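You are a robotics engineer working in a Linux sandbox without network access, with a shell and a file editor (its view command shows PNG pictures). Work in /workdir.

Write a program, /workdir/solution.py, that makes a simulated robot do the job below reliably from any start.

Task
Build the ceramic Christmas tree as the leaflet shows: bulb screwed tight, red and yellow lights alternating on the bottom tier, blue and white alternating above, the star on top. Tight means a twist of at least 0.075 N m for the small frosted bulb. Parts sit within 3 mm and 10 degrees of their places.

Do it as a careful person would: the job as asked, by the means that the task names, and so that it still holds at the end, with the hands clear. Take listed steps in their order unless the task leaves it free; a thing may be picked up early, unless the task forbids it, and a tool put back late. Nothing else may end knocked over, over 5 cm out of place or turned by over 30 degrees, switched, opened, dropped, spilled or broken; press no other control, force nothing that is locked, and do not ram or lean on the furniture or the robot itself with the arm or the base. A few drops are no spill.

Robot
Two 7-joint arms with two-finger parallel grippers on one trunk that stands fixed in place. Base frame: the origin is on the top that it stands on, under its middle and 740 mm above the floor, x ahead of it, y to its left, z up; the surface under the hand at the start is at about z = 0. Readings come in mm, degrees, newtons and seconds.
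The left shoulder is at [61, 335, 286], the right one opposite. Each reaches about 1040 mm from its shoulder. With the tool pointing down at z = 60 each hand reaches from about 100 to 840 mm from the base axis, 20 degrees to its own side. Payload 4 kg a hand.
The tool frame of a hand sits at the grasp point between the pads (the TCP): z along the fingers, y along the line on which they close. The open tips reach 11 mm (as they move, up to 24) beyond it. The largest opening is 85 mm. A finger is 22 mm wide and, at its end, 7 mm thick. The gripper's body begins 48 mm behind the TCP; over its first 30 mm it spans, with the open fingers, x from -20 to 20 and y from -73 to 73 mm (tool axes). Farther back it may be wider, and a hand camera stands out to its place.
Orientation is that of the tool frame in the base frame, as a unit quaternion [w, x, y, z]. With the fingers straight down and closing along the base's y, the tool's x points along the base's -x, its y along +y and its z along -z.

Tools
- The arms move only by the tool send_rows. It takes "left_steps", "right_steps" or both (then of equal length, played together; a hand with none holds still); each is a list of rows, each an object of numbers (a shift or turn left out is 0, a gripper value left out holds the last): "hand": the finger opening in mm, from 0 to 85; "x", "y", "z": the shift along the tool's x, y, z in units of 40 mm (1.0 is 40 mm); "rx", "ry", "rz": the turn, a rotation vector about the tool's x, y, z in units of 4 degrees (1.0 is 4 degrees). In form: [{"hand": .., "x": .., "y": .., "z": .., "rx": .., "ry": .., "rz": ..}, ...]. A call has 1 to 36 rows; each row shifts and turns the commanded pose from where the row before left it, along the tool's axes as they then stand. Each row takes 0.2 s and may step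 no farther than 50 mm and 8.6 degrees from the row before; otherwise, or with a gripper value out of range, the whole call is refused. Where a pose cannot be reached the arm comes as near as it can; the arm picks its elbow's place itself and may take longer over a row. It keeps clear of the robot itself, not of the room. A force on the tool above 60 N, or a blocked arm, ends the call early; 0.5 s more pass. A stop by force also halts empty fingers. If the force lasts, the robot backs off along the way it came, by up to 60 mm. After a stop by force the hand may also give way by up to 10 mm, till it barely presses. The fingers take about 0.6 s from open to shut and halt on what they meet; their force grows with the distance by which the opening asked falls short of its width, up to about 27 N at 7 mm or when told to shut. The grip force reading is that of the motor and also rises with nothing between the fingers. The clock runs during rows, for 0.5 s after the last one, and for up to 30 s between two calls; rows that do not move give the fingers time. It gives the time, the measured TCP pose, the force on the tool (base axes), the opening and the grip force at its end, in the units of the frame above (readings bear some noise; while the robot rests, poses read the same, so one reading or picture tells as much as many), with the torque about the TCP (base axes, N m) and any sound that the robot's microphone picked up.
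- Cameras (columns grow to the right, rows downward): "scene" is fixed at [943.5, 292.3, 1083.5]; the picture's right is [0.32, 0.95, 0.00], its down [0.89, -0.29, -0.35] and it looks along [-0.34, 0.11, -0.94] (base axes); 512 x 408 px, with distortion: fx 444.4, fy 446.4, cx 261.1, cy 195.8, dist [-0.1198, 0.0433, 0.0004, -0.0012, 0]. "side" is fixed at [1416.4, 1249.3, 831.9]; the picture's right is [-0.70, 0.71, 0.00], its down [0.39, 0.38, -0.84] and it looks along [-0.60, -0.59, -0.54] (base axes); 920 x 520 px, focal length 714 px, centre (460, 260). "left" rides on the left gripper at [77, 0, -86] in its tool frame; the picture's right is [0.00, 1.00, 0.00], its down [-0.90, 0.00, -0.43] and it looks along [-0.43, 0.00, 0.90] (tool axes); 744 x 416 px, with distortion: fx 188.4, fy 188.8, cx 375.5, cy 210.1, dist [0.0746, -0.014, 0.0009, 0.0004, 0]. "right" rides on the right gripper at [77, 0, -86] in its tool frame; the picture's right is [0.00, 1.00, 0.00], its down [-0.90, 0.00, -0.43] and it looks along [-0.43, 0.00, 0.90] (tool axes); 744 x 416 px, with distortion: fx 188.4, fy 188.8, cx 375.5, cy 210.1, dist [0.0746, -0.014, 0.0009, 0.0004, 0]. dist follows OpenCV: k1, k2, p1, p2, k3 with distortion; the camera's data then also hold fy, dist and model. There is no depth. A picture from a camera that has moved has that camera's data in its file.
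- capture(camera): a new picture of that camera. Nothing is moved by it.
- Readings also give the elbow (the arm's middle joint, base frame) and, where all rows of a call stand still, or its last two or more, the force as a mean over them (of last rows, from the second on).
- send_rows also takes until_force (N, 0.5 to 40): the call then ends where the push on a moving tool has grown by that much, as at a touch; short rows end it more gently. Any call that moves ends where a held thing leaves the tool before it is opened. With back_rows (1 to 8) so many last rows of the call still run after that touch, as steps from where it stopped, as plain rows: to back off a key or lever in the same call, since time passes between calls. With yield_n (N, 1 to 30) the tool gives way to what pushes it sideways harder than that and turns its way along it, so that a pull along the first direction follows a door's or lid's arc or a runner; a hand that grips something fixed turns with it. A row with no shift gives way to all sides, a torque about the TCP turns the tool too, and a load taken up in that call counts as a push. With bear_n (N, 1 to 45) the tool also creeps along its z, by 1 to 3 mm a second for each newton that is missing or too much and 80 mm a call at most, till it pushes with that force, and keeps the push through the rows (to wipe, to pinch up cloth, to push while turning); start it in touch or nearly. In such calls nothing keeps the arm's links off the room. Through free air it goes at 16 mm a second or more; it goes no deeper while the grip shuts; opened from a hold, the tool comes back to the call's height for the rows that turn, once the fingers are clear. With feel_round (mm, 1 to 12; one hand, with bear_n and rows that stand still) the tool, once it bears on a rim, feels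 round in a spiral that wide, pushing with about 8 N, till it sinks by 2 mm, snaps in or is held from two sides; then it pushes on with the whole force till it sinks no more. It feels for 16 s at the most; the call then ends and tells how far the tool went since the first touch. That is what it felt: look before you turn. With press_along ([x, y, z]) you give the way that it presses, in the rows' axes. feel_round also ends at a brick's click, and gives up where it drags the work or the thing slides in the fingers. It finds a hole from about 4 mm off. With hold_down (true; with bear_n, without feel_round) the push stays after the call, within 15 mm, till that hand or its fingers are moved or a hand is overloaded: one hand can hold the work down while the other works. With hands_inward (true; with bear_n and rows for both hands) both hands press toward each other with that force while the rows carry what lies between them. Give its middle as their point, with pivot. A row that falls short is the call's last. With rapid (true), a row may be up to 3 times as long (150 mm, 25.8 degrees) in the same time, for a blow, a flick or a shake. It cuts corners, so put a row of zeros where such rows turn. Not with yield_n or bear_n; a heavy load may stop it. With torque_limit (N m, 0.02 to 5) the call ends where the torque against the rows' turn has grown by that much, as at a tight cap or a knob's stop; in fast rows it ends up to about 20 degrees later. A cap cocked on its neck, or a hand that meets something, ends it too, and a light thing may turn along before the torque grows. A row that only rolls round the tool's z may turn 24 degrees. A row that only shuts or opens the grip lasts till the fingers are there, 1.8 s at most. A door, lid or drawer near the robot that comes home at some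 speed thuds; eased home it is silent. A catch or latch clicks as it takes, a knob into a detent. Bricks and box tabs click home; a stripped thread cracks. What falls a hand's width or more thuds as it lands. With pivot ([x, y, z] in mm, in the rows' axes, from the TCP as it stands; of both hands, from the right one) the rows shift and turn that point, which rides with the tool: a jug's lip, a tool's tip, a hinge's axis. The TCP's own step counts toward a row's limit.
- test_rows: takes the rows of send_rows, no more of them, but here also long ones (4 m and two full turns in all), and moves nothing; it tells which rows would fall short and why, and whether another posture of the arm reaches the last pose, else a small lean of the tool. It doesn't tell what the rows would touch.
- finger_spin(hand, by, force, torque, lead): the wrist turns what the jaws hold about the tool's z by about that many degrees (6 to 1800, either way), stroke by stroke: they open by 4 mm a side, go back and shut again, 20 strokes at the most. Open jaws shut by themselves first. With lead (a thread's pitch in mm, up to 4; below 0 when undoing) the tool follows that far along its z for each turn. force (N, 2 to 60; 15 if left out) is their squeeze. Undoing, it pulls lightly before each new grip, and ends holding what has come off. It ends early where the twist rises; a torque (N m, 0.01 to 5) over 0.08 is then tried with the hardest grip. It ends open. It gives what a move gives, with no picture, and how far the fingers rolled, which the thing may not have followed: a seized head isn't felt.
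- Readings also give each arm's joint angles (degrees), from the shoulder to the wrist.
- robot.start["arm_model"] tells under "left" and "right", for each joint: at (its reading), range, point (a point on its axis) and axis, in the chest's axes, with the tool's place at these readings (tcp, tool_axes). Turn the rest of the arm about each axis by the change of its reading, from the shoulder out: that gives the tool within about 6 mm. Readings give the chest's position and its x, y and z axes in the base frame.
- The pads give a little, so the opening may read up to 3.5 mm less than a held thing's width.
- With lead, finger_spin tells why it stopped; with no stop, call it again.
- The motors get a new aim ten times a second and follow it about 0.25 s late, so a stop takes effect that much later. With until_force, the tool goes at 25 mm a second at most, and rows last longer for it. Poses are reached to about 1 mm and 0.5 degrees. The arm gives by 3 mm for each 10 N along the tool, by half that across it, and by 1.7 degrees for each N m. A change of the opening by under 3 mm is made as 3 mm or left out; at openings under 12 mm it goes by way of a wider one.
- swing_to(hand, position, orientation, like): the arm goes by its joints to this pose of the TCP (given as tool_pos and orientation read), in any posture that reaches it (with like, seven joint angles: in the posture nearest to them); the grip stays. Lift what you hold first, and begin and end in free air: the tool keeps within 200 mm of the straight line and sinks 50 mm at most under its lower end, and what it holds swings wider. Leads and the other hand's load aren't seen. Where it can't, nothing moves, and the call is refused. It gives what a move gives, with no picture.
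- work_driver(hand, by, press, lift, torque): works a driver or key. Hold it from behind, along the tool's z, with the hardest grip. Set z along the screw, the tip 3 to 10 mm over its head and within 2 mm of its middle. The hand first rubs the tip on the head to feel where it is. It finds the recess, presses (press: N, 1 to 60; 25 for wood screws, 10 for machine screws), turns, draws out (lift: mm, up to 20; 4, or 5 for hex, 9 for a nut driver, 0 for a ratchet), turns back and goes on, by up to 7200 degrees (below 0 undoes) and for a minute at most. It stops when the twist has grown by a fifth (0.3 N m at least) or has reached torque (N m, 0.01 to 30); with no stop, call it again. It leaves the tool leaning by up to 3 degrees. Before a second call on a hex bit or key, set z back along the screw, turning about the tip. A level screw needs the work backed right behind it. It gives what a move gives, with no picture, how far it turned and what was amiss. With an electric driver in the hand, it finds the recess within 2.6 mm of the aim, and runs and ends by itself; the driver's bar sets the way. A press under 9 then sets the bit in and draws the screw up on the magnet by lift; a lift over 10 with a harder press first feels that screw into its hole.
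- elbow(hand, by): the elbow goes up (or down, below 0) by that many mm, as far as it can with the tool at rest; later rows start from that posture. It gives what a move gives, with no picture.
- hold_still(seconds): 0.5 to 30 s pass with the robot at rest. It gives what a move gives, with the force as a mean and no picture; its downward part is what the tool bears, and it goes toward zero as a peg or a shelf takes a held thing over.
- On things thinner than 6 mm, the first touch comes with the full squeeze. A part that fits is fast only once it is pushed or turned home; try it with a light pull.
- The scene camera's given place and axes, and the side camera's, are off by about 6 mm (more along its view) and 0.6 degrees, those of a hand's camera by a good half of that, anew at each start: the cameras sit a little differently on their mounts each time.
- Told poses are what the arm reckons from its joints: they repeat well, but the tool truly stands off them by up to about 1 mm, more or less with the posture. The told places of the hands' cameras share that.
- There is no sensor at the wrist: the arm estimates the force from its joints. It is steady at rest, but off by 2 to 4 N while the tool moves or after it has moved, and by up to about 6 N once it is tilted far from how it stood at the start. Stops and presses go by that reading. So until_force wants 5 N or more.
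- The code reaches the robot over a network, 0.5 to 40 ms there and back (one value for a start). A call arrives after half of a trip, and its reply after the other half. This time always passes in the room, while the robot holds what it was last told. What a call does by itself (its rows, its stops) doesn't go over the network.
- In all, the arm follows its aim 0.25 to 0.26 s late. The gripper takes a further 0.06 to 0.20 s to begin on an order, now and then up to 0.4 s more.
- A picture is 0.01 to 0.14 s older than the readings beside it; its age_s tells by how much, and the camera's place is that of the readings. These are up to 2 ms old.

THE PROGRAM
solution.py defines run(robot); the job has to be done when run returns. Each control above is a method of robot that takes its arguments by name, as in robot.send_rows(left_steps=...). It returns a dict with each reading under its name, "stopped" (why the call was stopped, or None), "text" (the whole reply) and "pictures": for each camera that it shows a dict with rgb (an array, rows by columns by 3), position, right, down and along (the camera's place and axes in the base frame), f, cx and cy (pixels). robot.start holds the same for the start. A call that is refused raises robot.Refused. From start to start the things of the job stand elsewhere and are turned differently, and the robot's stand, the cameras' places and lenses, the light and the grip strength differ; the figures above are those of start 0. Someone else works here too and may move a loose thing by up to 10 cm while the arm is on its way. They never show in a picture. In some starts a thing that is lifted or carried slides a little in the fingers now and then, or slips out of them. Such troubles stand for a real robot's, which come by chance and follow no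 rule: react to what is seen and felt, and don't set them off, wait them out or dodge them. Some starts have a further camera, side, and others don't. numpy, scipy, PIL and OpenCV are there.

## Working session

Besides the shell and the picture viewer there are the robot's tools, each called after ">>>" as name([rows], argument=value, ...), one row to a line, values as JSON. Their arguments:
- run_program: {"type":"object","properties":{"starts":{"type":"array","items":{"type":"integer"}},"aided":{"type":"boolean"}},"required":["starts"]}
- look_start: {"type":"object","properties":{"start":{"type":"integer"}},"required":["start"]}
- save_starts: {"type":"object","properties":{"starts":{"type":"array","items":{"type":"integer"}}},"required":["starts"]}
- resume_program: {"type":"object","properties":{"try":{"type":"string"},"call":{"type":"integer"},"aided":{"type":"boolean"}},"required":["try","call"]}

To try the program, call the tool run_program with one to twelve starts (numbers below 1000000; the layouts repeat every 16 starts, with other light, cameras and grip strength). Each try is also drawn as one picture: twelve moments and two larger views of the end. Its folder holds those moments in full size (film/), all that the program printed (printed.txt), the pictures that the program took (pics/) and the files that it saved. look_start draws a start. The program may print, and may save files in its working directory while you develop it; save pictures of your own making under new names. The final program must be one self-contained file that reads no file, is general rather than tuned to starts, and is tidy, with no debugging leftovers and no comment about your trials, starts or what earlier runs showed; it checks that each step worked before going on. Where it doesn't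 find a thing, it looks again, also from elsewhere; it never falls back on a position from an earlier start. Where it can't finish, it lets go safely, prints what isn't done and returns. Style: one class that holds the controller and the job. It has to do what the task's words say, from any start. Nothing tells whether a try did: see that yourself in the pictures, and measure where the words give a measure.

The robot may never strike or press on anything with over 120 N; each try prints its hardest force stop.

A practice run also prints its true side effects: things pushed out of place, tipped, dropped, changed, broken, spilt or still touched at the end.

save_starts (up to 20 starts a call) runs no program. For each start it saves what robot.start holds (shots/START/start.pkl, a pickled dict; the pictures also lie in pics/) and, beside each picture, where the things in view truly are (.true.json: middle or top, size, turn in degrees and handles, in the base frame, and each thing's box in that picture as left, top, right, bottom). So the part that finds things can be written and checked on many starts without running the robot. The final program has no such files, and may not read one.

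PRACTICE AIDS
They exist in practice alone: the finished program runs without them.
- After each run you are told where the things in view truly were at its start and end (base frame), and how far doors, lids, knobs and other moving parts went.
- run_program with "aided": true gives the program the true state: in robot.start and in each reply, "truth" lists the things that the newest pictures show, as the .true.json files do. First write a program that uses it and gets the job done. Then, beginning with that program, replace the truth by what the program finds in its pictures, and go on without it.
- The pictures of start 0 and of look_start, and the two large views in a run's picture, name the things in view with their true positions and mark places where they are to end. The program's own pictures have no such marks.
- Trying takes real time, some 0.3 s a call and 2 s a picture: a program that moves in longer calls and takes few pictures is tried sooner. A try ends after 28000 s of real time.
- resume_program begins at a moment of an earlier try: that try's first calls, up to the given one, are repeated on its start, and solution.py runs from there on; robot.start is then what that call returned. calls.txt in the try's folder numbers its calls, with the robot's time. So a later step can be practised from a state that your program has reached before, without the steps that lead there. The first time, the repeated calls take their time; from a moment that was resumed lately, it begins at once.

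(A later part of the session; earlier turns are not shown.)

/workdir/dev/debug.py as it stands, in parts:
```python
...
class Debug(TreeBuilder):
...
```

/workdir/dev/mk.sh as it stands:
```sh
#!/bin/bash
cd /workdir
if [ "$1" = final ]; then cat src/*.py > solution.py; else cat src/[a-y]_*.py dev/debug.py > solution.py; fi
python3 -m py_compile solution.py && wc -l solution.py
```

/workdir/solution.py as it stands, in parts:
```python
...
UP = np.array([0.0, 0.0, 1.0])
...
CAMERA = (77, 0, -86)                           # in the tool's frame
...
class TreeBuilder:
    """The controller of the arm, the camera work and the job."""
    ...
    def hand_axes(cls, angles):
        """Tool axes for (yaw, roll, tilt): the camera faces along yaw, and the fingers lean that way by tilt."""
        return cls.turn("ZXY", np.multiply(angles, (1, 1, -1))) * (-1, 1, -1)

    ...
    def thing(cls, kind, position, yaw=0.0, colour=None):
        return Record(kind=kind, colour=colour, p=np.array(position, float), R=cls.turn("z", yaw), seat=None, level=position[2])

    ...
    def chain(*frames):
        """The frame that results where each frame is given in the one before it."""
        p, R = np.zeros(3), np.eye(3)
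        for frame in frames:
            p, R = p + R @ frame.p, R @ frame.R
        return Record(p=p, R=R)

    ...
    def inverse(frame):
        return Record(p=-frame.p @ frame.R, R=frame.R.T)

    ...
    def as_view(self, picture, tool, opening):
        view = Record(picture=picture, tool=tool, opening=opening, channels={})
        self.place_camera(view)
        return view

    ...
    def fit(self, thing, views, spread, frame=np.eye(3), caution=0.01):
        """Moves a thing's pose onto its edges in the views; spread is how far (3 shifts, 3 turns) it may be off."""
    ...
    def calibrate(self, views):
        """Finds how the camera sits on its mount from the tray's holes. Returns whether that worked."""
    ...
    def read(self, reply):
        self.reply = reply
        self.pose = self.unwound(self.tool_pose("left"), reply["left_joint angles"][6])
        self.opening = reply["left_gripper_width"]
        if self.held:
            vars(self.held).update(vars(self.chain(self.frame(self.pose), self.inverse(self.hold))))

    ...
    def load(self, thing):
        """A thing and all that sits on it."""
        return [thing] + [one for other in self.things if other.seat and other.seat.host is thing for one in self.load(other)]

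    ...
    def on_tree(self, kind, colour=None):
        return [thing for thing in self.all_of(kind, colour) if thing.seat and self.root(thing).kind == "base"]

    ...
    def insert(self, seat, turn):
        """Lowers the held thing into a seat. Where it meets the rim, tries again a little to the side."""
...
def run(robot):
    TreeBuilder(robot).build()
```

```bash
cd /workdir && cat > dev/piclist.py <<'EOF'
import sys, glob, json, numpy as np
s=sys.argv[1]
C=np.array([[0,1,0],[-0.902,0,-0.431],[-0.431,0,0.902]]).T
fs=sorted(glob.glob(f'runs/032_start{s}/pics/*_left.json'), key=lambda f:int(f.split('/')[-1].split('_')[0]))
out=[]
for f in fs:
    c=json.load(open(f)); A=np.array([c['right'],c['down'],c['along']]).T; R=A@C.T
    p=np.array(c['position'])-R@(77,0,-86)
    out.append(f"{f.split('/')[-1].split('_')[0]}:{p[0]:.0f},{p[1]:.0f},{p[2]:.0f}")
print(s,' '.join(out[12:]))
EOF
for s in 113 114 115 119 123; do python3 dev/piclist.py $s; done; sed -n 860,1030p solution.py
```

```text
113 054:609,734,76 056:578,691,75 060:620,619,75 063:642,615,75 070:433,725,83 080:460,420,41 086:460,421,74 092:463,409,81 105:562,442,156 113:561,476,128 119:562,461,145 141:651,458,96 149:629,616,121 155:663,625,98 158:559,563,96 165:627,589,121 173:663,589,98 178:618,108,123 189:451,462,170 195:556,462,165 197:467,515,165 199:466,409,165 203:399,509,97 210:465,501,153 217:497,487,128 222:537,805,95 232:587,483,153 239:615,505,125 242:662,590,106 251:567,427,153 258:572,391,126 263:466,629,97 271:548,566,153 277:552,532,128 280:573,723,96 289:592,449,153 296:625,436,128 300:662,624,105 309:480,399,154 315:508,419,129 318:624,277,124 326:506,389,218 328:562,462,174 333:561,462,190 337:677,546,97 345:572,469,198 352:599,491,174 356:431,562,96 369:562,450,199 379:569,417,174 383:690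,657,96 394:551,466,199 401:517,480,174 407:695,588,95 415:551,485,199 422:555,521,173 426:719,429,96 435:574,459,199 442:605,446,171 448:691,856,95 462:489,407,198 468:516,428,171 471:462,226,125 478:491,434,263 480:562,462,218 485:563,462,237 489:527,701,120 498:549,430,297 504:562,464,270 508:647,449,165 511:606,498,216 516:492,425,164 518:504,354,165 520:569,328,166 523:625,371,164 526:518,414,264
114 052:605,727,74 054:597,706,75 059:639,634,75 061:661,630,74 066:481,816,83 078:670,390,40 084:670,391,70 091:670,399,83 106:528,474,153 113:545,444,126 118:537,458,145 141:531,114,124 151:442,403,170 155:538,458,126 161:538,458,143 164:456,558,96 172:569,439,151 179:600,422,124 182:567,667,96 191:538,492,152 198:538,527,127 202:457,662,95 210:446,404,152 217:477,422,126 220:436,510,96 226:445,511,153 233:476,493,125 236:503,576,96 244:538,352,153 251:538,387,128 256:427,626,95 264:568,475,154 272:598,492,125 275:618,297,123 285:623,264,164 287:533,316,164 289:533,212,164 291:626,314,123 299:447,458,218 301:539,458,175 307:538,459,193 311:687,483,96 319:549,452,198 327:580,435,170 330:732,368,96 339:538,471,200 347:537,505,173 352:621,829,97 361:467,417,200 368:496,435,173 373:621,543,96 380:549,464,200 388:581,483,172 391:702,428,96 400:538,447,200 407:538,411,173 412:700,602,95 422:529,465,200 429:498,482,172 433:469,306,125 441:579,392,264 443:538,458,220 448:538,458,234 451:521,715,120 460:538,423,297 467:537,459,271 471:483,495,165 473:445,438,164 475:446,367,165 477:508,330,165 479:568,367,164 483:601,429,171 486:494,393,265
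115 053:584,712,76 055:577,691,75 060:618,619,75 062:640,615,74 065:554,554,83 072:626,483,38 078:624,483,71 092:607,522,81 105:475,456,156 112:492,425,128 117:483,439,145 140:426,525,96 149:626,616,121 155:661,626,99 162:567,63,124 172:406,359,180 175:483,439,129 180:483,439,143 184:667,537,96 191:516,457,153 199:546,476,126 203:580,766,96 213:485,405,153 220:484,372,128 226:625,819,96 236:395,490,153 242:427,474,128 248:648,421,96 256:484,547,153 263:485,513,128 268:675,804,96 278:513,424,153 285:541,407,127 288:727,647,83 299:670,512,40 304:671,513,73 321:671,495,79 333:674,648,115 341:651,674,92 352:663,658,107 362:393,397,152 368:425,405,126 372:635,264,123 380:460,351,218 382:482,440,171 388:483,440,188 392:590,593,96 400:412,482,199 407:442,464,174 411:444,497,165 414:440,582,165 416:440,477,164 424:429,713,95 435:484,427,199 442:485,391,172 448:740,822,96 459:496,444,198 466:524,462,171 469:585,633,96 477:484,532,199 484:484,498,175 487:584,732,96 495:498,431,200 502:530,413,174 505:663,623,106 514:412,397,200 520:442,414,174 523:488,296,126 530:417,400,263 532:484,440,220 537:485,440,238 540:497,638,119 549:468,409,295 555:483,440,268 558:547,412,172 562:539,480,164 566:423,412,202 570:424,341,165 572:485,304,165 574:547,341,164 577:446,396,264
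119 052:585,711,75 054:576,691,75 058:618,618,74 061:640,615,75 065:540,831,82 081:699,451,40 087:699,450,72 102:704,439,81 115:487,398,156 142:486,394,155 156:486,433,128 161:487,418,144 185:607,89,124 194:408,338,178 198:486,417,127 203:487,417,144 208:640,479,97 215:513,443,152 223:539,468,127 227:568,729,97 238:514,315,152 244:505,349,127 251:540,774,96 261:457,426,151 268:423,436,127 271:525,582,96 280:478,453,153 287:469,486,125 293:732,491,96 300:519,408,153 307:553,400,125 311:717,560,81 315:640,556,164 317:603,609,164 319:603,503,165 321:710,505,81 331:700,510,37 336:699,509,67 351:698,495,79 364:628,574,116 370:610,603,93 373:619,589,106 382:411,344,154 388:437,367,126 391:630,284,124 399:441,339,217 402:487,418,175 407:487,417,190 411:639,530,95 419:496,428,200 427:519,452,172 430:467,632,96 438:404,438,198 444:439,430,173 447:440,633,95 456:491,404,200 463:502,368,173 470:496,790,96 480:502,414,200 487:536,405,173 491:711,780,97 500:485,429,200 508:476,461,173 513:615,811,97 523:430,358,200 529:454,382,174 534:486,287,125 541:434,361,263 543:487,416,219 548:488,417,239 552:521,714,119 562:499,383,297 569:489,418,270 572:555,407,173 576:531,470,165 581:438,372,173 584:457,305,164 586:524,287,164 588:575,338,164 591:464,343,264
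123 055:608,710,75 057:601,690,74 062:642,618,74 064:664,614,73 071:429,757,109 085:699,180,42 091:700,181,73 103:702,193,81 117:493,498,156 124:494,462,128 130:493,479,146 152:402,512,95 161:643,559,121 167:638,593,98 169:530,573,95 178:646,592,121 185:640,627,97 192:584,77,123 201:522,371,171 206:492,478,126 211:492,480,142 215:625,519,96 224:528,489,154 231:563,498,127 234:638,590,107 243:465,377,152 249:474,410,126 255:638,538,80 263:670,509,38 268:670,509,69 275:665,520,80 281:666,519,49 286:666,520,67 289:666,519,80 303:635,606,114 311:642,572,91 315:638,590,106 323:418,555,152 330:444,530,124 335:648,444,96 343:521,583,152 349:512,549,126 355:693,450,96 365:567,402,152 371:544,428,125 380:575,849,95 390:393,454,153 397:427,462,128 400:630,297,123 408:404,457,343 411:493,479,175 416:493,480,189 421:650,408,96 429:507,483,201 436:541,492,172 441:558,788,96 451:486,488,200 458:462,512,173 463:639,628,106 471:471,400,199 478:481,433,171 483:455,589,96 490:504,470,199 497:529,446,172 501:580,702,96 511:496,492,199 518:505,524,173 524:691,815,97 534:414,456,200 540:448,467,175 543:478,245,125 550:427,440,264 552:493,478,218 557:492,478,235 560:528,726,120 570:503,445,296 594:506,448,295 616:507,447,296 626:471,451,297 651:472,451,292 669:490,480,269 672:555,434,165 675:564,510,164 679:494,492,262 683:450,403,164 685:501,352,164 687:568,371,164 690:486,451,264
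        w, x, y, z = self.reply[hand + "_orientation"]
        return self.pose_of(Record(p=self.reply[hand + "_tool_pos"], R=Rotation.from_quat((x, y, z, w)).as_matrix()))

    def read(self, reply):
        self.reply = reply
        self.pose = self.unwound(self.tool_pose("left"), reply["left_joint angles"][6])
        self.opening = reply["left_gripper_width"]
        if self.held:
            vars(self.held).update(vars(self.chain(self.frame(self.pose), self.inverse(self.hold))))

    def rows(self, poses, step):
        """The rows that lead from pose to pose, with a halt at each."""
        rows = []
        for start, end in zip(poses, poses[1:]):
            count = int(max(np.linalg.norm((end - start)[:3]) / step, np.abs(end - start)[3:].sum() / 8.4)) + 1
            marks = [self.frame(pose) for pose in np.linspace(start, end, count + 1)]
            for here, there in zip(marks, marks[1:]):
                change = self.chain(self.inverse(here), there)
                values = np.r_[change.p / 40, Rotation.from_matrix(change.R).as_rotvec(degrees=True) / 4]
                rows.append(dict(zip(("x", "y", "z", "rx", "ry", "rz"), values.tolist())))
            rows.append({})
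        return rows

    def call(self, control, **arguments):
        """Works one of the robot's controls, and notices where the held thing has slipped out."""
        try:
            self.read(control(**arguments))
        except self.robot.Refused as refusal:
            raise RuntimeError(f"a move was refused: {refusal}") from refusal
        if self.held and (self.opening < self.width - 4 or "left the tool" in (self.reply["stopped"] or "")):
            slipped, self.held = self.held, None
            slipped.p = slipped.p * (1, 1, 0)
            self.grip(self.width + 8)
            self.lose(slipped, "slipped out of the fingers")

    def send(self, rows, hand="left", **options):
        """Sends rows until they end or the robot stops."""
        for first in range(0, len(rows), 36):
            self.call(self.robot.send_rows, **{hand + "_steps": rows[first:first + 36]}, **options)
            if self.reply["stopped"]:
                break

    def move(self, *poses, step=40, opening=None):
        """Moves through free air."""
        rows = self.rows([self.pose] + [self.unwound(pose) for pose in poses], step)
        if opening is not None:
            rows[0]["hand"] = opening
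        self.send(rows)
        if self.reply["stopped"] or np.linalg.norm((self.pose - poses[-1])[:3]) > 8:
            raise RuntimeError(f"the hand didn't get to its place ({self.reply['stopped']})")

    def feel(self, pose, step, force):
        """Moves slowly towards a pose until the hand meets something. Returns how far it stayed short."""
        self.send(self.rows([self.pose, self.unwound(pose)], step), until_force=force)
        return np.linalg.norm((self.pose - pose)[:3])

    def grip(self, opening):
        self.send([{"hand": opening}])

    def route(self, waypoints, opening, least):
        """The lowest way over these poses that clears everything, and how awkward it is; infinite if it is out of reach."""
        way = waypoints[:1]
        for a, b in zip(waypoints, waypoints[1:]):
            way += list(np.linspace(a, b, int(np.abs((b - a) / (130, 130, np.inf, 60, 17, 17)).max()) + 2)[1:])
        way, prisms = np.array(way), self.obstacles()
        needed = [max([least] + [pose[2] - self.headroom(pose, prisms, opening) for pose in np.linspace(a, b, 14)])
                  for a, b in zip(way, way[1:])]
        levels = np.minimum(np.maximum.accumulate(needed), np.maximum.accumulate(needed[::-1])[::-1])
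        way[:, 2] = np.maximum(np.r_[way[0, 2], levels], np.r_[levels, way[-1, 2]])
        strains = [self.strain(pose) for a, b in zip(way, way[1:]) for pose in np.linspace(a, b, 8)[:-1]]
        strain = max(dropwhile(np.isinf, strains), default=np.inf)      # a way may lead out of a cramped posture
        return strain + max(levels.max() - max(waypoints[0][2], waypoints[-1][2]), 0) / 20, way

    def travel(self, goal, opening=None, least=0):
        """Goes to a pose, or as low over it as leaves room all round. Where the straight way is awkward, goes by the middle."""
        start, goal = self.pose, self.unwound(goal)

        def inward(pose):
            offset = np.r_[max(pose[0], 500), pose[1]] - self.shoulder[:2]
            return np.r_[self.shoulder[:2] + offset * min(1, 600 / np.linalg.norm(offset)), 0, pose[3], 0, 0]

        cost, way = self.route([start, goal], opening, least)
        if cost > 2:
            detour_cost, detour = self.route([start, inward(start), inward(goal), goal], opening, least)
            cost, way = (detour_cost, detour) if detour_cost + 1 < cost else (cost, way)
        if cost == np.inf:
            raise RuntimeError("there is no clear way for the hand")
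        way = [start, *way, self.raised(goal, max(-self.headroom(goal, self.obstacles(), opening), 0))]
        for before, pose in zip(way, way[1:]):
            if np.abs(pose - before).max() > 0.5:
                self.move(pose, opening=opening)
                self.lift_elbow()
        if opening and abs(self.opening - opening) > 3:
            self.grip(opening)

    def lift_elbow(self):
        """Left to itself the arm swings its elbow aside, and so down towards the leaflet."""
        if self.reply["left_elbow"][2] < 530 and abs(self.reply["left_joint angles"][2]) > 20:
            self.call(self.robot.elbow, hand="left", by=250)

    def withdraw(self, by):
        self.move(self.raised(self.pose, by), step=20)

    # ------------------------------------------------------------------ looking

    def look(self):
        return self.as_view(self.robot.capture(camera="left")["pictures"]["left"], self.frame(self.pose), self.opening)

    def look_from(self, x, y, yaw, height=260):
        """A view with the camera straight over a place."""
        def pose_at(turn, tilt):
            angles = (yaw + turn, 0, tilt)
            pose = np.r_[(x, y, height) - self.hand_axes(angles) @ CAMERA, angles]
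            return self.raised(pose, max(-self.headroom(pose, prisms, margin=25), 0))

        prisms = self.obstacles()
        poses = [(pose_at(turn, tilt), abs(turn) / 30 + abs(tilt + 8) / 5)
                 for turn in range(-180, 180, 30) for tilt in (-8, 8, -24)]
        pose = min(poses, key=lambda entry: self.strain(entry[0]) + entry[0][2] / 30 + entry[1])[0]
        self.travel(pose, least=height - 110)
        return self.without(self.look(), [self.held])

    def look_round(self):
        """Views of the whole table, each time from somewhat other places."""
        x, y = self.random.uniform(-1, 1, 2) * (20, 50) * (self.troubles > 0)
        return [self.look_from(x + place[0], y + place[1], place[2]) for place in SURVEY]

    def survey(self):
        """Looks over the whole table, sets up the camera and finds the things."""
        views = self.look_round()
        self.calibrate(views)
        self.take_stock(views)
        x, y, _ = self.one("tray").p
        self.surveyed = self.calibrate(views + [self.look_from(x, y, yaw, 170) for yaw in (-270, -190, -110, -30)])
        if not self.surveyed:
            self.things = []
            raise RuntimeError("the tray's holes, by which the camera is set up, are not to be made out")

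    def lose(self, thing, why):
        """Gives up a thing's place as unknown, with all that sits on it. What is built on the base is kept as one."""
        self.lost_at, self.inspected = thing.p, False
        gone = self.load(thing)
        if thing.kind == "base" and len(gone) > 1:
            self.adrift = True
        else:
            self.things = [other for other in self.things if not any(other is one for one in gone)]
            self.ghosts += gone
        raise RuntimeError(f"the {thing.kind} {why}")

    def search(self):
        """Looks for the missing things, first round the place where one was lost, then all over the table."""
        (x0, x1), (y0, y1) = TABLE
        if (self.missing() or self.adrift) and self.lost_at is not None:
            places = np.clip(self.ring(60, 0, 3, self.lost_at)[:, :2], (x0 + 70, y0 + 130), (x1 - 50, y1 - 50))
            self.lost_at = None
            self.take_stock([self.look_from(x, y, self.pose[3]) for x, y in places])
        if self.missing() or self.adrift:
            self.take_stock(self.look_round())
        if self.adrift:
            raise RuntimeError("the tree is not to be seen")

    # ------------------------------------------------------------------ choosing grips and places

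    @staticmethod
    def seat(host, position, depth, period=15, spare=0.0, R=np.eye(3)):
        """A place on a host, or on the table. A thing enters it by depth, and may be let go spare above it."""
        return Record(host=host, p=np.array(position, float), R=R, depth=depth, turns=range(0, 360, period), spare=spare)

    def seat_frame(self, seat, turn=0):
        return self.chain(*[seat.host] if seat.host else [], seat, self.thing(None, (0, 0, 0), turn))
```

```bash
cd /workdir && cat > dev/mont.py <<'EOF'
import sys
from PIL import Image, ImageDraw
items=[a.split(':') for a in sys.argv[1:]]
cols=3; w,h=520,400
W=Image.new('RGB',(cols*w,((len(items)+cols-1)//cols)*h))
for i,(s,n) in enumerate(items):
    im=Image.open(f'runs/032_start{s}/pics/{n}_left.png').convert('RGB').crop((245,110,505,310)).resize((w,h),Image.LANCZOS)
    ImageDraw.Draw(im).text((5,5),f'{s}:{n}',fill='yellow')
    W.paste(im,(i%cols*w,i//cols*h))
W.save('dev/mont.png')
EOF
python3 dev/mont.py 123:570 123:594 123:616 123:626 123:651 123:669 115:407 115:414 115:416; sed -n 560,670p runs/032_start123/calls.txt | tr '\n' ';'
```

```text
560 871.1 s send_rows;561 873.1 s send_rows;562 874.2 s send_rows;563 875.1 s send_rows;564 877.1 s send_rows;565 878.2 s send_rows;566 879.1 s send_rows;567 881.2 s send_rows;568 882.5 s send_rows;569 883.7 s send_rows;570 883.7 s capture;571 885.0 s send_rows;572 886.0 s send_rows;573 888.0 s send_rows;574 889.1 s send_rows;575 890.0 s send_rows;576 891.9 s send_rows;577 893.0 s send_rows;578 894.6 s send_rows;579 896.1 s send_rows;580 896.1 s capture;581 897.3 s send_rows;582 898.4 s send_rows;583 900.7 s send_rows;584 902.0 s send_rows;585 903.1 s send_rows;586 905.0 s send_rows;587 906.1 s send_rows;588 907.0 s send_rows;589 908.9 s send_rows;590 910.0 s send_rows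;591 910.9 s send_rows;592 912.8 s send_rows;593 913.9 s send_rows;594 914.8 s send_rows;595 916.6 s send_rows;596 917.7 s send_rows;597 918.6 s send_rows;598 920.5 s send_rows;599 921.7 s send_rows;600 922.6 s send_rows;601 924.6 s send_rows;602 925.9 s send_rows;603 927.0 s send_rows;604 927.0 s capture;605 928.3 s send_rows;606 929.4 s send_rows;607 931.3 s send_rows;608 932.4 s send_rows;609 933.3 s send_rows;610 935.3 s send_rows;611 936.4 s send_rows;612 937.3 s send_rows;613 939.1 s send_rows;614 940.2 s send_rows;615 941.1 s send_rows;616 943.0 s send_rows;617 944.1 s send_rows;618 945.0 s send_rows;619 948.0 s send_rows;620 948.9 s send_rows;621 950.2 s send_rows;622 950.2 s capture;623 952.1 s send_rows;624 953.4 s send_rows;625 953.4 s capture;626 955.2 s send_rows;627 956.7 s send_rows;628 956.7 s capture;629 958.2 s send_rows;630 959.3 s send_rows;631 959.3 s capture;632 960.4 s send_rows;633 961.9 s send_rows;634 963.2 s send_rows;635 963.2 s capture;636 964.7 s send_rows;637 964.7 s capture;638 966.0 s send_rows;639 966.0 s capture;640 967.5 s send_rows;641 969.0 s send_rows;642 969.0 s capture;
```

View /workdir/dev/mont.png

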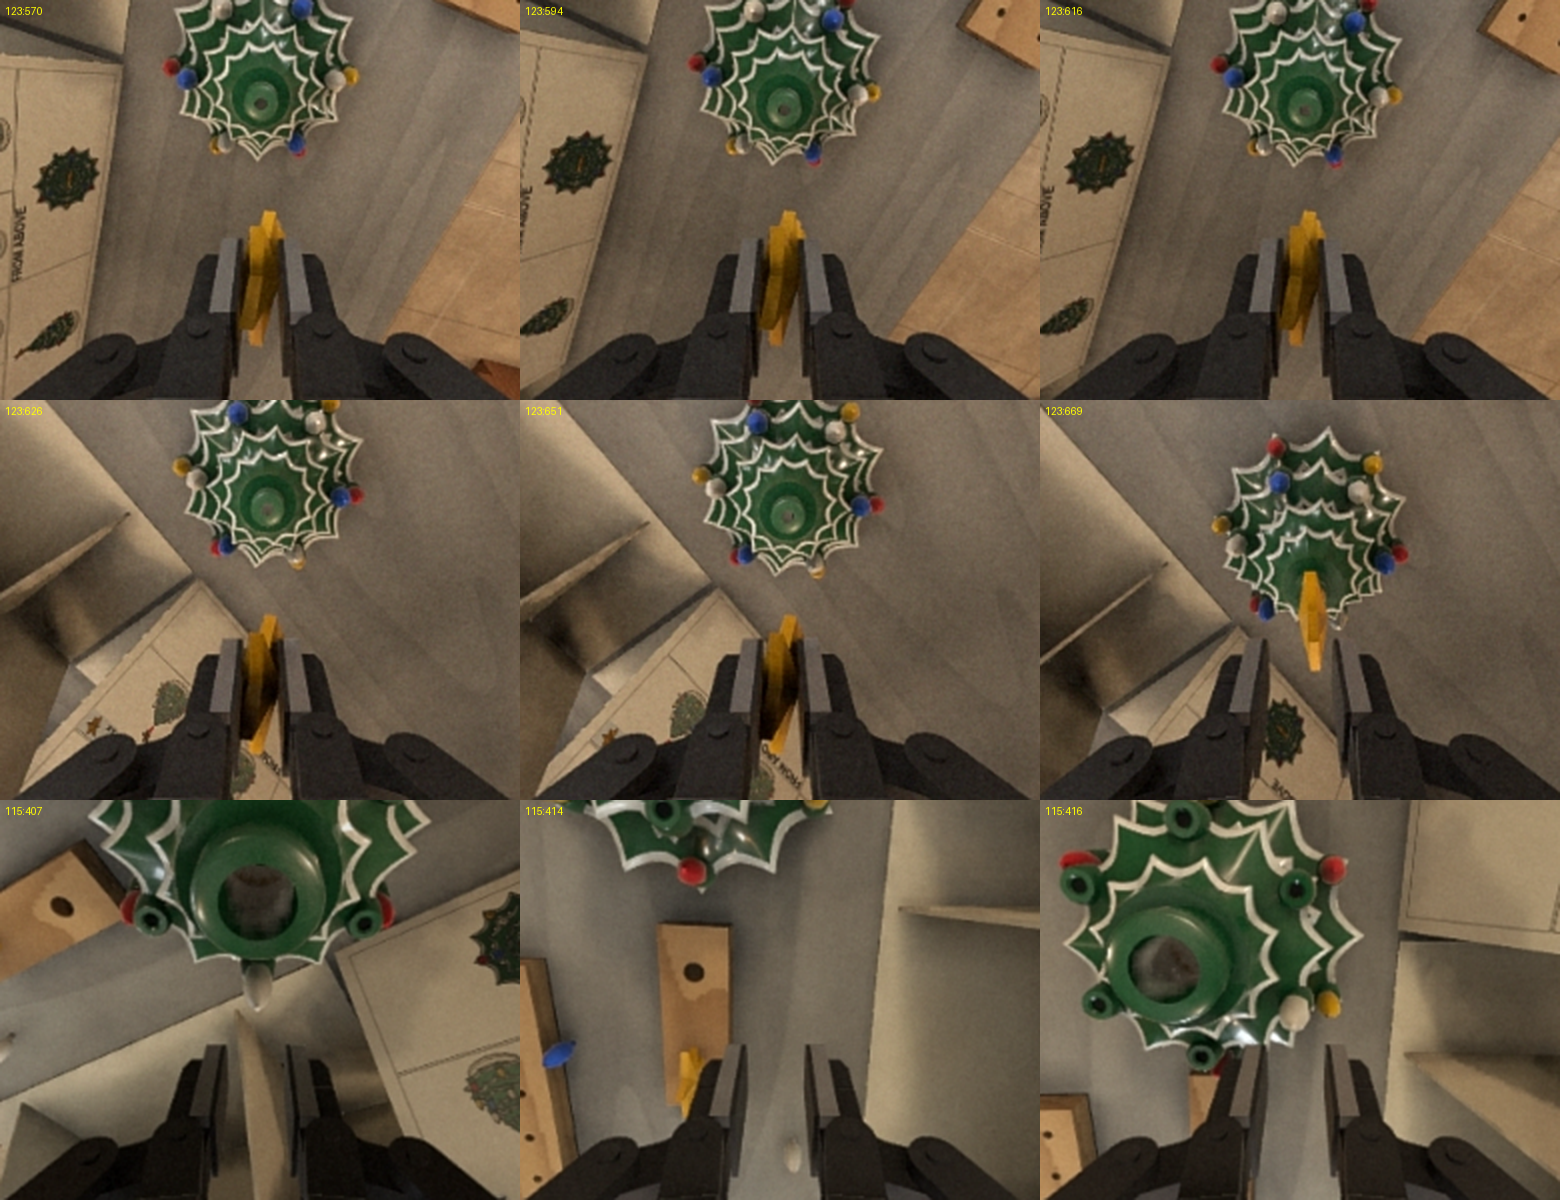

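```bash
cd /workdir && cat > dev/heldstar.py <<'EOF'
import sys, glob, json, numpy as np, cv2
from PIL import Image
sys.path.insert(0,'/workdir')
from solution import *
C=np.array([[0,1,0],[-0.902,0,-0.431],[-0.431,0,0.902]]).T
def view(b,f,opening):
    c=json.load(open(f[:-3]+'json')); c['rgb']=np.array(Image.open(f).convert('RGB')); c['position']=np.array(c['position'])
    A=np.array([c['right'],c['down'],c['along']]).T
    R=A@C.T
    return b.as_view(c,Record(p=c['position']-R@CAMERA,R=R),opening)
for d in sorted(glob.glob('runs/032_start*'))+sorted(glob.glob('runs/025_start*')):
    b=TreeBuilder.__new__(TreeBuilder); b.random=np.random.default_rng(0); b.mount=np.zeros(6); b.grey=np.ones(3); b.things=[]; b.held=None
    fs=sorted(glob.glob(d+'/pics/*_left.png'), key=lambda f:int(f.split('/')[-1].split('_')[0]))
    fs=[f for f in fs if not f.split('/')[-1].startswith('000')]
    b.calibrate([view(b,f,85) for f in fs[:11]])
    cand=[f for f in fs[-16:-8] if view(b,f,12).tool.p[2]>285]
    f=cand[0]; v=view(b,f,12)
    print(d,'peeks',len(cand),'calls',int(fs[-8].split('/')[-1].split('_')[0])-int(f.split('/')[-1].split('_')[0]))
    for spread,caution in (((1,0.3,1,0.5,1.5,5),0.03),((1,0.3,1,4,1.5,5),0.03)):
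        axes=b.hand_axes((0,0,0))
        hold=Record(p=37*UP-axes@(0,0,17),R=axes)
        s=b.thing('star',(0,0,0)); vars(s).update(vars(b.chain(v.tool,b.inverse(hold)))); b.held=s
        p0,R0=s.p.copy(),s.R.copy()
        b.fit(s,[v],spread,v.tool.R,caution)
        print('   foot',np.round((s.p-p0)@v.tool.R,1),'rot',np.round(Rotation.from_matrix(s.R@R0.T).as_rotvec(degrees=True)@v.tool.R,1),'seen %.2f sharp %.2f'%(s.seen,s.sharp),flush=True)
EOF
python3 dev/heldstar.py
```

```text
runs/032_start112 peeks 1 calls 6
   foot [0.2 0.  0.5] rot [-0.   0.3  1. ] seen 1.00 sharp 2.18
   foot [0.1 0.2 0.5] rot [-0.4  0.2  0.7] seen 1.00 sharp 2.18
runs/032_start113 peeks 1 calls 6
   foot [-1.3 -0.2  0.1] rot [  0.8  -0.4 -10.5] seen 0.90 sharp 2.18
   foot [-1.  -2.1 -0.3] rot [ 3.7 -0.1 -9.7] seen 0.98 sharp 2.56
runs/032_start114 peeks 1 calls 7
   foot [-0.   0.2  0.4] rot [-0.1  0.1  0.4] seen 1.00 sharp 2.25
   foot [0.  0.6 0.4] rot [-0.8  0.1 -0. ] seen 1.00 sharp 2.25
runs/032_start115 peeks 1 calls 6
   foot [ 0.3 -0.1  0.6] rot [ 0.   0.2 -0.5] seen 1.00 sharp 2.15
   foot [ 0.3 -0.3  0.6] rot [ 0.5  0.3 -0.4] seen 1.00 sharp 2.20
runs/032_start116 peeks 1 calls 6
   foot [1.1 0.2 1. ] rot [-0.1  0.5  1. ] seen 0.99 sharp 2.13
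   foot [1.1 0.7 1. ] rot [-1.1  0.6  0.9] seen 0.99 sharp 2.09
runs/032_start117 peeks 1 calls 6
   foot [-0.6  0.1  0.3] rot [-0.  -0.1  0.2] seen 0.98 sharp 1.80
   foot [-0.6  0.2  0.3] rot [-0.3 -0.1  0.2] seen 0.98 sharp 1.83
runs/032_start118 peeks 1 calls 6
   foot [ 0.6 -0.   0.5] rot [ 0.   0.3 -0.5] seen 0.99 sharp 2.43
   foot [ 0.6 -0.2  0.5] rot [ 0.3  0.2 -0.3] seen 0.99 sharp 2.42
runs/032_start119 peeks 1 calls 7
   foot [0.4 0.  0.6] rot [-0.   0.3  0.6] seen 1.00 sharp 2.32
   foot [0.4 0.1 0.6] rot [0.1 0.2 0.4] seen 1.00 sharp 2.32
runs/032_start120 peeks 1 calls 6
   foot [-0.7  0.3 -0. ] rot [-0.1 -0.2 -0.4] seen 1.00 sharp 2.23
   foot [-0.7  0.8 -0. ] rot [-1.2 -0.2 -0.9] seen 1.00 sharp 2.18
runs/032_start121 peeks 1 calls 6
   foot [-1.6 -0.2 -0.6] rot [ 0.1 -0.6 -0.4] seen 0.99 sharp 2.09
   foot [-1.7 -0.4 -0.6] rot [ 0.6 -0.7 -0.2] seen 0.99 sharp 2.14
runs/032_start122 peeks 1 calls 7
   foot [ 0.1 -0.   0.4] rot [ 0.   0.1 -0.4] seen 1.00 sharp 2.20
   foot [ 0.1 -0.3  0.4] rot [ 0.5  0.2 -0.3] seen 1.00 sharp 2.25
runs/032_start123 peeks 5 calls 99
   foot [-1.3  0.7 -0. ] rot [-0.6 -0.9  6.6] seen 0.94 sharp 1.90
   foot [-0.9  4.3 -0.5] rot [-6.6  0.2  2.8] seen 1.00 sharp 2.36
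runs/025_start100 peeks 1 calls 6
   foot [0.5 0.  0.6] rot [ 0.   0.3 -0.2] seen 0.99 sharp 2.17
   foot [ 0.5 -0.1  0.5] rot [ 0.2  0.3 -0.1] seen 0.99 sharp 2.17
runs/025_start101 peeks 1 calls 6
   foot [-1.5  0.1 -0.3] rot [-0.  -0.4 -0.6] seen 1.00 sharp 2.61
   foot [-1.3  0.2 -0.2] rot [-0.3 -0.4 -0.6] seen 0.98 sharp 2.50
runs/025_start102 peeks 1 calls 7
   foot [ 0.4 -0.   0.7] rot [ 0.   0.4 -1.4] seen 1.00 sharp 2.39
   foot [ 0.4 -0.1  0.7] rot [ 0.3  0.3 -1.2] seen 1.00 sharp 2.39
runs/025_start103 peeks 1 calls 6
   foot [-0.1  0.2  0.3] rot [-0.1  0.1  0.1] seen 1.00 sharp 2.33
   foot [-0.2  0.4  0.3] rot [-0.6  0.1 -0.2] seen 1.00 sharp 2.34
runs/025_start104 peeks 1 calls 7
   foot [-0.4 -0.2  0.1] rot [ 0.1 -0.   0. ] seen 1.00 sharp 2.10
   foot [-0.5 -0.5  0.1] rot [ 0.6 -0.1  0.1] seen 1.00 sharp 2.16
runs/025_start105 peeks 1 calls 6
   foot [-2.   0.4 -0.7] rot [-0.2 -0.8  0.6] seen 1.00 sharp 2.19
   foot [-2.1  1.3 -0.7] rot [-2.1 -0.8 -0. ] seen 1.00 sharp 2.22
runs/025_start106 peeks 1 calls 6
   foot [-1.   0.1 -0.2] rot [-0.  -0.3 -1.1] seen 1.00 sharp 2.13
   foot [-1.   0.1 -0.2] rot [-0.2 -0.3 -1.1] seen 1.00 sharp 2.11
runs/025_start107 peeks 1 calls 6
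   foot [-0.5  0.1  0.2] rot [-0.  -0.1  0.2] seen 1.00 sharp 2.24
   foot [-0.5  0.4  0.2] rot [-0.6 -0.1 -0.2] seen 1.00 sharp 2.25
runs/025_start108 peeks 1 calls 6
   foot [0.3 0.2 1.2] rot [-0.1  0.3 -0.2] seen 0.98 sharp 2.15
   foot [0.3 0.5 0.8] rot [-0.8  0.3  0.8] seen 0.94 sharp 2.08
runs/025_start109 peeks 1 calls 6
   foot [-0.6  0.   0.2] rot [-0.   0.1 -0.8] seen 0.98 sharp 2.31
   foot [-0.7 -0.   0.3] rot [ 0.1 -0.1 -0.7] seen 0.98 sharp 2.31
runs/025_start110 peeks 1 calls 6
   foot [-0.8  0.3  0. ] rot [-0.1 -0.1  0.2] seen 1.00 sharp 2.36
   foot [-0.9  0.4  0. ] rot [-0.1 -0.2  0. ] seen 1.00 sharp 2.34
runs/025_start111 peeks 1 calls 6
   foot [-1.5 -0.1 -0.4] rot [ 0.1 -0.4  0.1] seen 1.00 sharp 2.69
   foot [-1.4 -0.2 -0.4] rot [ 0.3 -0.4  0.1] seen 1.00 sharp 2.68
```

```bash
cd /workdir && python3 dev/mont.py 119:102 119:115 119:142 119:156 123:117 115:105; cat > dev/tries.py <<'EOF'
import glob, json, numpy as np
C=np.array([[0,1,0],[-0.902,0,-0.431],[-0.431,0,0.902]]).T
for d in sorted(glob.glob('runs/032_start*'))+sorted(glob.glob('runs/025_start*')):
    fs=sorted(glob.glob(d+'/pics/*_left.json'), key=lambda f:int(f.split('/')[-1].split('_')[0]))
    n=[int(f.split('/')[-1].split('_')[0]) for f in fs]
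    out=[]
    for i in range(16,len(n)-1):
        c=json.load(open(fs[i])); A=np.array([c['right'],c['down'],c['along']]).T; R=A@C.T
        p=np.array(c['position'])-R@(77,0,-86)
        c=json.load(open(fs[i+1])); A=np.array([c['right'],c['down'],c['along']]).T; R=A@C.T
        q=np.array(c['position'])-R@(77,0,-86)
        if n[i+1]-n[i]>10 and np.linalg.norm((p-q)[:2])<45: out.append(f'{n[i]}+{n[i+1]-n[i]}@z{p[2]:.0f}')
    print(d[5:],' '.join(out))
EOF
python3 dev/tries.py
```

```text
032_start112 82+13@z71
032_start113 
032_start114 
032_start115 78+14@z71 304+17@z73 341+11@z92
032_start116 
032_start117 
032_start118 102+28@z155 130+14@z155
032_start119 87+15@z72 115+27@z156 142+14@z155 336+15@z67
032_start120 79+15@z70
032_start121 
032_start122 82+12@z73
032_start123 91+12@z73 570+24@z296 594+22@z295 626+25@z297 651+18@z292
025_start100 
025_start101 
025_start102 
025_start103 85+14@z71 279+14@z68
025_start104 79+13@z71
025_start105 
025_start106 83+17@z72
025_start107 89+12@z72
025_start108 
025_start109 237+15@z96 418+14@z68
025_start110 425+14@z69
025_start111 88+12@z74 239+11@z153
```

View /workdir/dev/mont.png

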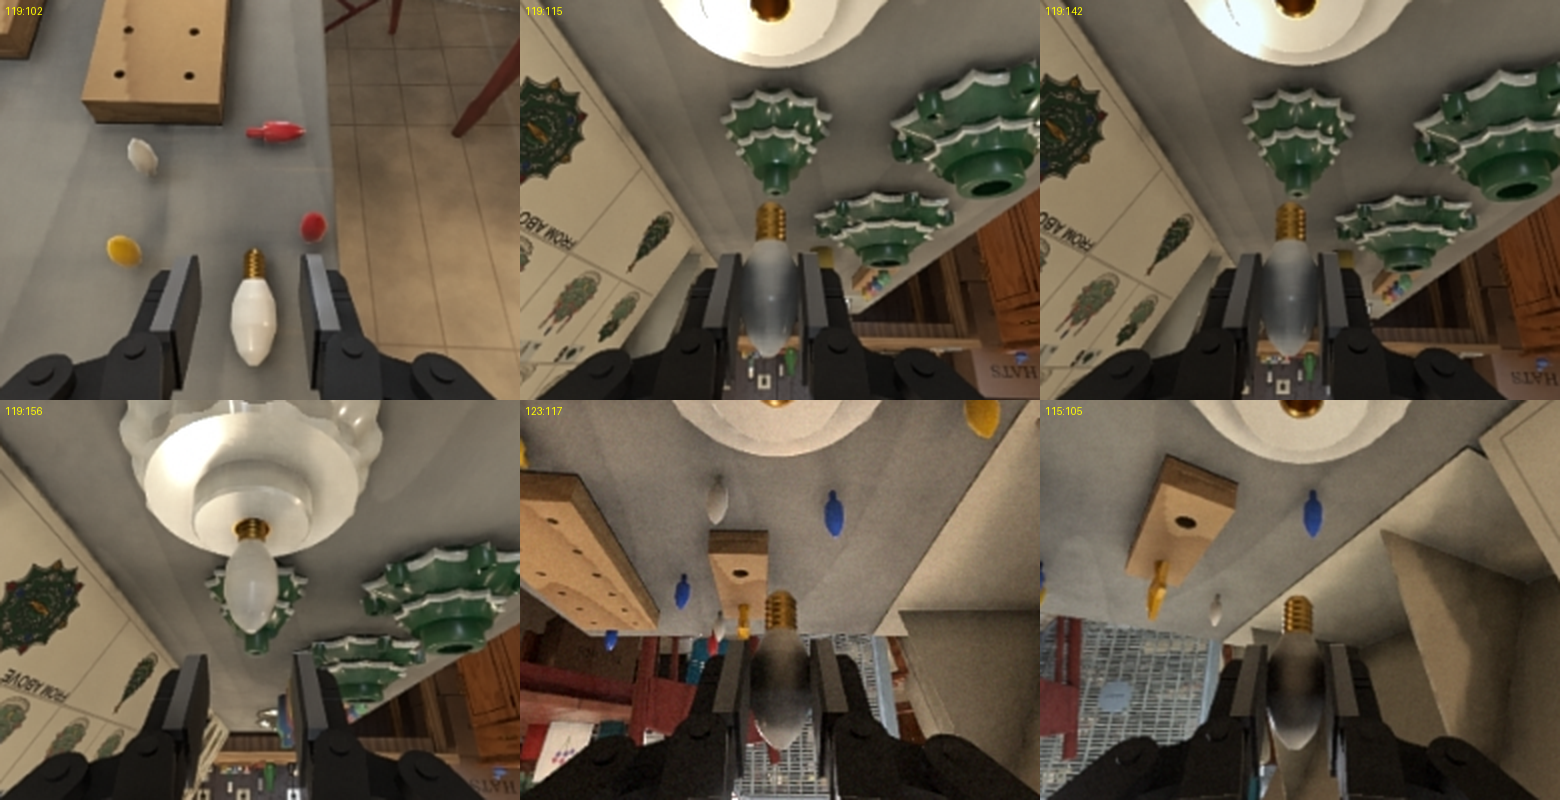

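```bash
cd /workdir && cp solution.py dev/sol_032.py && cp -r src dev/src_032 && cat dev/debug.py; cat dev/ed.py
```

```text
import sys, pickle, time, traceback
np.set_printoptions(suppress=True, precision=1, linewidth=250)


DROPS = lambda dice: []
LOG = open("log.txt", "w")


class Debug(TreeBuilder):
    n = 0
    def log(self, *a):
        print(f"[{self.reply['t']:.0f}|{self.calls}]", *a, file=LOG, flush=True)
    calls = 0
    def read(self, reply):
        self.calls += 1
        super().read(reply)
        if reply.get("stopped") and "as much as was asked" not in reply["stopped"]:
            self.log("STOP", reply["stopped"][:110], reply["left_ft_force"], self.pose)
        for line in reply["text"].split("\n"):
            if "sound" in line or "heard" in line or "micro" in line:
                self.log("SOUND", line)
    def look(self):
        self.calls += 1
        r = self.robot.capture(camera="left")
        self.truth = r.get("truth") or []
        view = self.as_view(r["pictures"]["left"], self.frame(self.pose), self.opening)
        view.n = self.n
        ok, jpg = cv2.imencode(".png", view.picture["rgb"])
        pickle.dump(dict(picture={**view.picture, "rgb": jpg}, tool=view.tool, opening=self.opening, mount=self.mount, grey=self.grey,
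                         things=self.things, held=self.held, hold=self.hold, truth=self.truth, pose=self.pose, call=self.calls), open(f"v{self.n:03d}.pkl", "wb"))
        self.n += 1
        return view
    def error(self, thing):
        mid = {"peg": 18, "base": 23, "large": 30.5, "medium": 29, "top": 31}.get(thing.kind)
        name = thing.colour + " peg" if thing.colour else thing.kind
        T = [t for t in self.truth if name in t["name"]]
        if not T or mid is None:
            return ""
        c = self.on(thing, mid * UP)
        t = min(T, key=lambda t: np.linalg.norm(c - t["centre"]))
        return f"err {c - t['centre']} truetilt {t['tilt']}"
    def name(self, t):
        return (t.colour or "") + t.kind
    def refit(self, thing, view, *a, **k):
        p, R = thing.p, thing.R
        try:
            return super().refit(thing, view, *a, **k)
        finally:
            self.log(f"  v{view.n} refit", self.name(thing), f"seen {thing.seen:.2f}/{thing.sharp:.1f} d", thing.p - p, Rotation.from_matrix(thing.R @ R.T).as_rotvec(degrees=True), self.error(thing))
    def refit_held(self, view):
        t = self.held; p, R = t.p, t.R
        turned = super().refit_held(view)
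        self.log(f"  v{view.n} held", self.name(t), f"seen {t.seen:.2f}/{t.sharp:.1f} d", (t.p - p) @ view.tool.R, Rotation.from_matrix(t.R @ R.T).as_rotvec(degrees=True) @ view.tool.R, self.error(t), "w", self.opening)
        return turned
    def confirm(self, thing, view):
        if thing.seat and thing.kind in SMALL:
            f = Record(**vars(thing)); self.fit(f, [view], (1, 1, 0, 0, 0, 4 * (thing.kind == 'star')), caution=0.05)
            self.log(f"  v{view.n} confirm", self.name(thing), f"seen {f.seen:.2f}/{f.sharp:.1f} d", f.p - thing.p, self.error(thing))
        super().confirm(thing, view)
    def pick(self, thing, plan):
        self.log("PICK", self.name(thing), thing.p, "lying" * int(thing.R[2, 2] < .5), "pose", self.hand_pose(thing, plan.hold).round(), f"cost {plan.cost:.1f} open", plan.opening)
        super().pick(thing, plan)
    def insert(self, seat, turn):
        self.log("  insert", seat.host and seat.host.kind, self.over_seat(seat, turn, 0).round(), "j", np.round(self.reply["left_joint angles"]))
        self.into = seat
        try:
            super().insert(seat, turn)
        finally:
            self.into = None
    into = None
    def feel(self, pose, step, force):
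        short = super().feel(pose, step, force)
        if self.into and step < 2:
            self.log("    poke at", self.held.p - self.seat_frame(self.into).p, bool(self.reply["stopped"]))
        elif short > 1.5 or self.reply["stopped"]:
            self.log("    feel short", (self.pose - pose)[:3], self.reply["left_ft_force"], bool(self.reply["stopped"]))
        return short
    def attempt(self, action):
        def logged():
            try:
                action()
            except RuntimeError as e:
                self.log("TROUBLE", e, self.pose, "j", np.round(self.reply["left_joint angles"]))
                raise
        return super().attempt(logged)
    drops = []
    def send(self, rows, hand="left", **options):
        if self.held and self.held.kind in self.drops and not options and len(rows) > 1 and not self.into \
                and self.dice.random() < (0.03 if self.held.kind == "peg" else 0.03 * len(rows) + 0.1):
            k = self.dice.integers(1, len(rows))
            self.drops.remove(self.held.kind)
            rows = rows[:k + 1]; rows[k] = {**rows[k], "hand": min(85, self.width + 5)}
            self.read(self.robot.send_rows(left_steps=rows[:36]))
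            self.log("DROP", self.name(self.held), self.held.p)
            rows = [{"hand": 0}]
            slipped, self.held = self.held, None
            slipped.p = slipped.p * (1, 1, 0)
            self.grip(min(self.width + 8, 85))
            self.lose(slipped, "was dropped on purpose")
        super().send(rows, hand, **options)
    def lift_elbow(self):
        z, n = self.reply["left_elbow"][2], self.calls
        super().lift_elbow()
        if z < 410: self.log("    elbow", z, self.reply["left_elbow"][2], self.pose.round())
    def calibrate(self, views):
        ok = super().calibrate(views)
        self.log("CALIB", ok, np.round(self.mount, 2).tolist())
        return ok
    def take_stock(self, views):
        before = list(self.things); t0 = time.process_time()
        super().take_stock(views)
        new = [t for t in self.things if not any(t is b for b in before)]
        self.log("STOCK", len(views), "missing", self.missing(), f"cpu {time.process_time() - t0:.0f}",
                 [f"{self.name(t)} {t.p} {t.seen:.2f}" for t in new if len(new) < 5 or t.seen < .85])


class Spy:
    def __init__(self, robot):
        self.r = robot
    def __getattr__(self, name):
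        return getattr(self.r, name)
    def finger_spin(self, **k):
        r = self.r.finger_spin(**k)
        print("SPIN", k, r["stopped"], r.get("fingers rolled"), r["left_tool_pos"], r["left_gripper_width"], file=LOG, flush=True)
        return r


def run(robot):
    b = Debug(Spy(robot))
    b.dice = np.random.default_rng(int(robot.start["pictures"]["left"]["rgb"].sum()) + 1)
    b.drops = list(DROPS(b.dice))
    try:
        b.build()
    except Exception:
        b.log(traceback.format_exc()); print("CRASH", sys.exc_info()[1])
    b.log("END cpu", round(time.process_time()))
def sub(f,a,b):
    f='/workdir/src/'+f; s=open(f).read(); assert s.count(a)==1,(f,a,s.count(a)); open(f,'w').write(s.replace(a,b))
def between(f,a,b,new):
    f='/workdir/src/'+f; s=open(f).read(); assert s.count(a)==1,(f,a,s.count(a)); i=s.index(a); j=s.index(b,i+1) if b else len(s); open(f,'w').write(s[:i]+new+s[j:])
```

```bash
cd /workdir && python3 - <<'EOF'
exec(open('/workdir/dev/ed.py').read())
import subprocess
print(subprocess.run('grep -n "def refit_held" -A6 src/*.py',shell=True,capture_output=True,text=True).stdout)
EOF
dev/mk.sh && cat >> solution.py <<'EOF'


_steps = Debug.open_steps
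Debug.open_steps = lambda self: iter(()) if self.on_tree("bulb") else _steps(self)
EOF
```

```text
src/g_hand.py:28:    def refit_held(self, view):
src/g_hand.py-29-        """Finds how the held thing sits in the fingers now, for it may have slid."""
src/g_hand.py-30-        kind = self.held.kind
src/g_hand.py-31-        spread = (1.5, 0.5, 2.5, 0.7, 1, 3) if kind in TIERS else (1, 0.3, 1, 0.5, 1.5, 5 * (kind == "star"))
src/g_hand.py-32-        self.fit(self.held, [view], spread, view.tool.R, 0.03)
src/g_hand.py-33-        self.hold = self.chain(self.inverse(self.held), view.tool)
src/g_hand.py-34-

1624 solution.py
```

>>> run_program(starts=[118,119], aided=true)

```text
start 118: the program ran to its end; ended at 141 s after 92 calls; force stops 0; side effects: none; picture: runs/033_start118/film.png
truly, at the start (base frame, mm): white tree base middle [548.0, 454.0, 23.0], turned 84.0 degrees; large tree tier middle [605.0, 82.0, 31.0], turned -168.0 degrees; red peg light middle [424.0, 367.0, 18.0], turned 71.0 degrees; yellow peg light middle [408.0, 550.0, 18.0], turned -34.0 degrees; red peg light middle [409.0, 499.0, 18.0], turned 142.0 degrees; yellow peg light middle [637.0, 396.0, 18.0], turned 64.0 degrees; red peg light middle [473.0, 667.0, 18.0], turned 38.0 degrees; yellow peg light middle [703.0, 759.0, 18.0], turned -134.0 degrees; medium tree tier middle [618.0, 291.0, 29.0], turned 72.0 degrees; blue peg light middle [488.0, 556.0, 18.0], turned -159.0 degrees; white peg light middle [446.0, 589.0, 18.0], turned -84.0 degrees; blue peg light middle [475.0, 769.0, 18.0], turned 52.0 degrees; white peg light middle [651.0, 470.0, 18.0], turned -70.0 degrees; blue peg light middle [711.0, 850.0, 18.0], turned -65.0 degrees; white peg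 light middle [655.0, 856.0, 18.0], turned 17.0 degrees; pointed tree top middle [469.0, 249.0, 31.0], turned 106.0 degrees
truly, at the end (base frame, mm): white tree base middle [547.0, 454.0, 23.0], turned 84.0 degrees; large tree tier middle [605.0, 82.0, 31.0], turned -168.0 degrees; red peg light middle [424.0, 367.0, 18.0], turned 71.0 degrees; yellow peg light middle [408.0, 550.0, 18.0], turned -34.0 degrees; red peg light middle [409.0, 499.0, 18.0], turned 142.0 degrees; yellow peg light middle [637.0, 396.0, 18.0], turned 64.0 degrees; red peg light middle [473.0, 667.0, 18.0], turned 38.0 degrees; yellow peg light middle [703.0, 759.0, 18.0], turned -134.0 degrees; medium tree tier middle [618.0, 291.0, 29.0], turned 72.0 degrees; blue peg light middle [488.0, 556.0, 18.0], turned -159.0 degrees; white peg light middle [446.0, 589.0, 18.0], turned -84.0 degrees; blue peg light middle [475.0, 769.0, 18.0], turned 52.0 degrees; white peg light middle [651.0, 470.0, 18.0], turned -70.0 degrees; blue peg light middle [711.0, 850.0, 18.0], turned -65.0 degrees; white peg light middle [655.0, 856.0, 18.0], turned 17.0 degrees; pointed tree top middle [469.0, 249.0, 31.0], turned 106.0 degrees
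The tree is built.

start 119: the program ran to its end; ended at 156 s after 100 calls; force stops 0; side effects: none; picture: runs/033_start119/film.png
truly, at the start (base frame, mm): white tree base middle [487.0, 419.0, 23.0], turned 98.0 degrees; large tree tier middle [607.0, 91.0, 31.0], turned 18.0 degrees; red peg light middle [714.0, 561.0, 6.0], turned 92.0 degrees; yellow peg light middle [539.0, 779.0, 18.0], turned -8.0 degrees; red peg light middle [733.0, 494.0, 18.0], turned 48.0 degrees; yellow peg light middle [639.0, 480.0, 18.0], turned -128.0 degrees; red peg light middle [524.0, 583.0, 18.0], turned -49.0 degrees; yellow peg light middle [568.0, 729.0, 18.0], turned -11.0 degrees; medium tree tier middle [629.0, 286.0, 29.0], turned 86.0 degrees; blue peg light middle [615.0, 816.0, 18.0], turned 21.0 degrees; white peg light middle [441.0, 632.0, 18.0], turned -92.0 degrees; blue peg light middle [498.0, 788.0, 18.0], turned 91.0 degrees; white peg light middle [465.0, 634.0, 18.0], turned -1.0 degrees; blue peg light middle [715.0, 783.0, 18.0], turned 65.0 degrees; white peg light middle [640.0, 534.0, 18.0], turned -90.0 degrees; pointed tree top middle [486.0, 287.0, 31.0], turned -102.0 degrees
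truly, at the end (base frame, mm): white tree base middle [487.0, 419.0, 23.0], turned 98.0 degrees; large tree tier middle [607.0, 91.0, 31.0], turned 18.0 degrees; red peg light middle [714.0, 561.0, 6.0], turned 92.0 degrees; yellow peg light middle [539.0, 779.0, 18.0], turned -8.0 degrees; red peg light middle [733.0, 494.0, 18.0], turned 48.0 degrees; yellow peg light middle [639.0, 480.0, 18.0], turned -128.0 degrees; red peg light middle [524.0, 583.0, 18.0], turned -49.0 degrees; yellow peg light middle [568.0, 729.0, 18.0], turned -11.0 degrees; medium tree tier middle [629.0, 286.0, 29.0], turned 86.0 degrees; blue peg light middle [615.0, 816.0, 18.0], turned 21.0 degrees; white peg light middle [441.0, 632.0, 18.0], turned -92.0 degrees; blue peg light middle [498.0, 788.0, 18.0], turned 91.0 degrees; white peg light middle [465.0, 634.0, 18.0], turned -1.0 degrees; blue peg light middle [715.0, 783.0, 18.0], turned 65.0 degrees; white peg light middle [640.0, 534.0, 18.0], turned -90.0 degrees; pointed tree top middle [486.0, 287.0, 31.0], turned -102.0 degrees
The tree is built.
```

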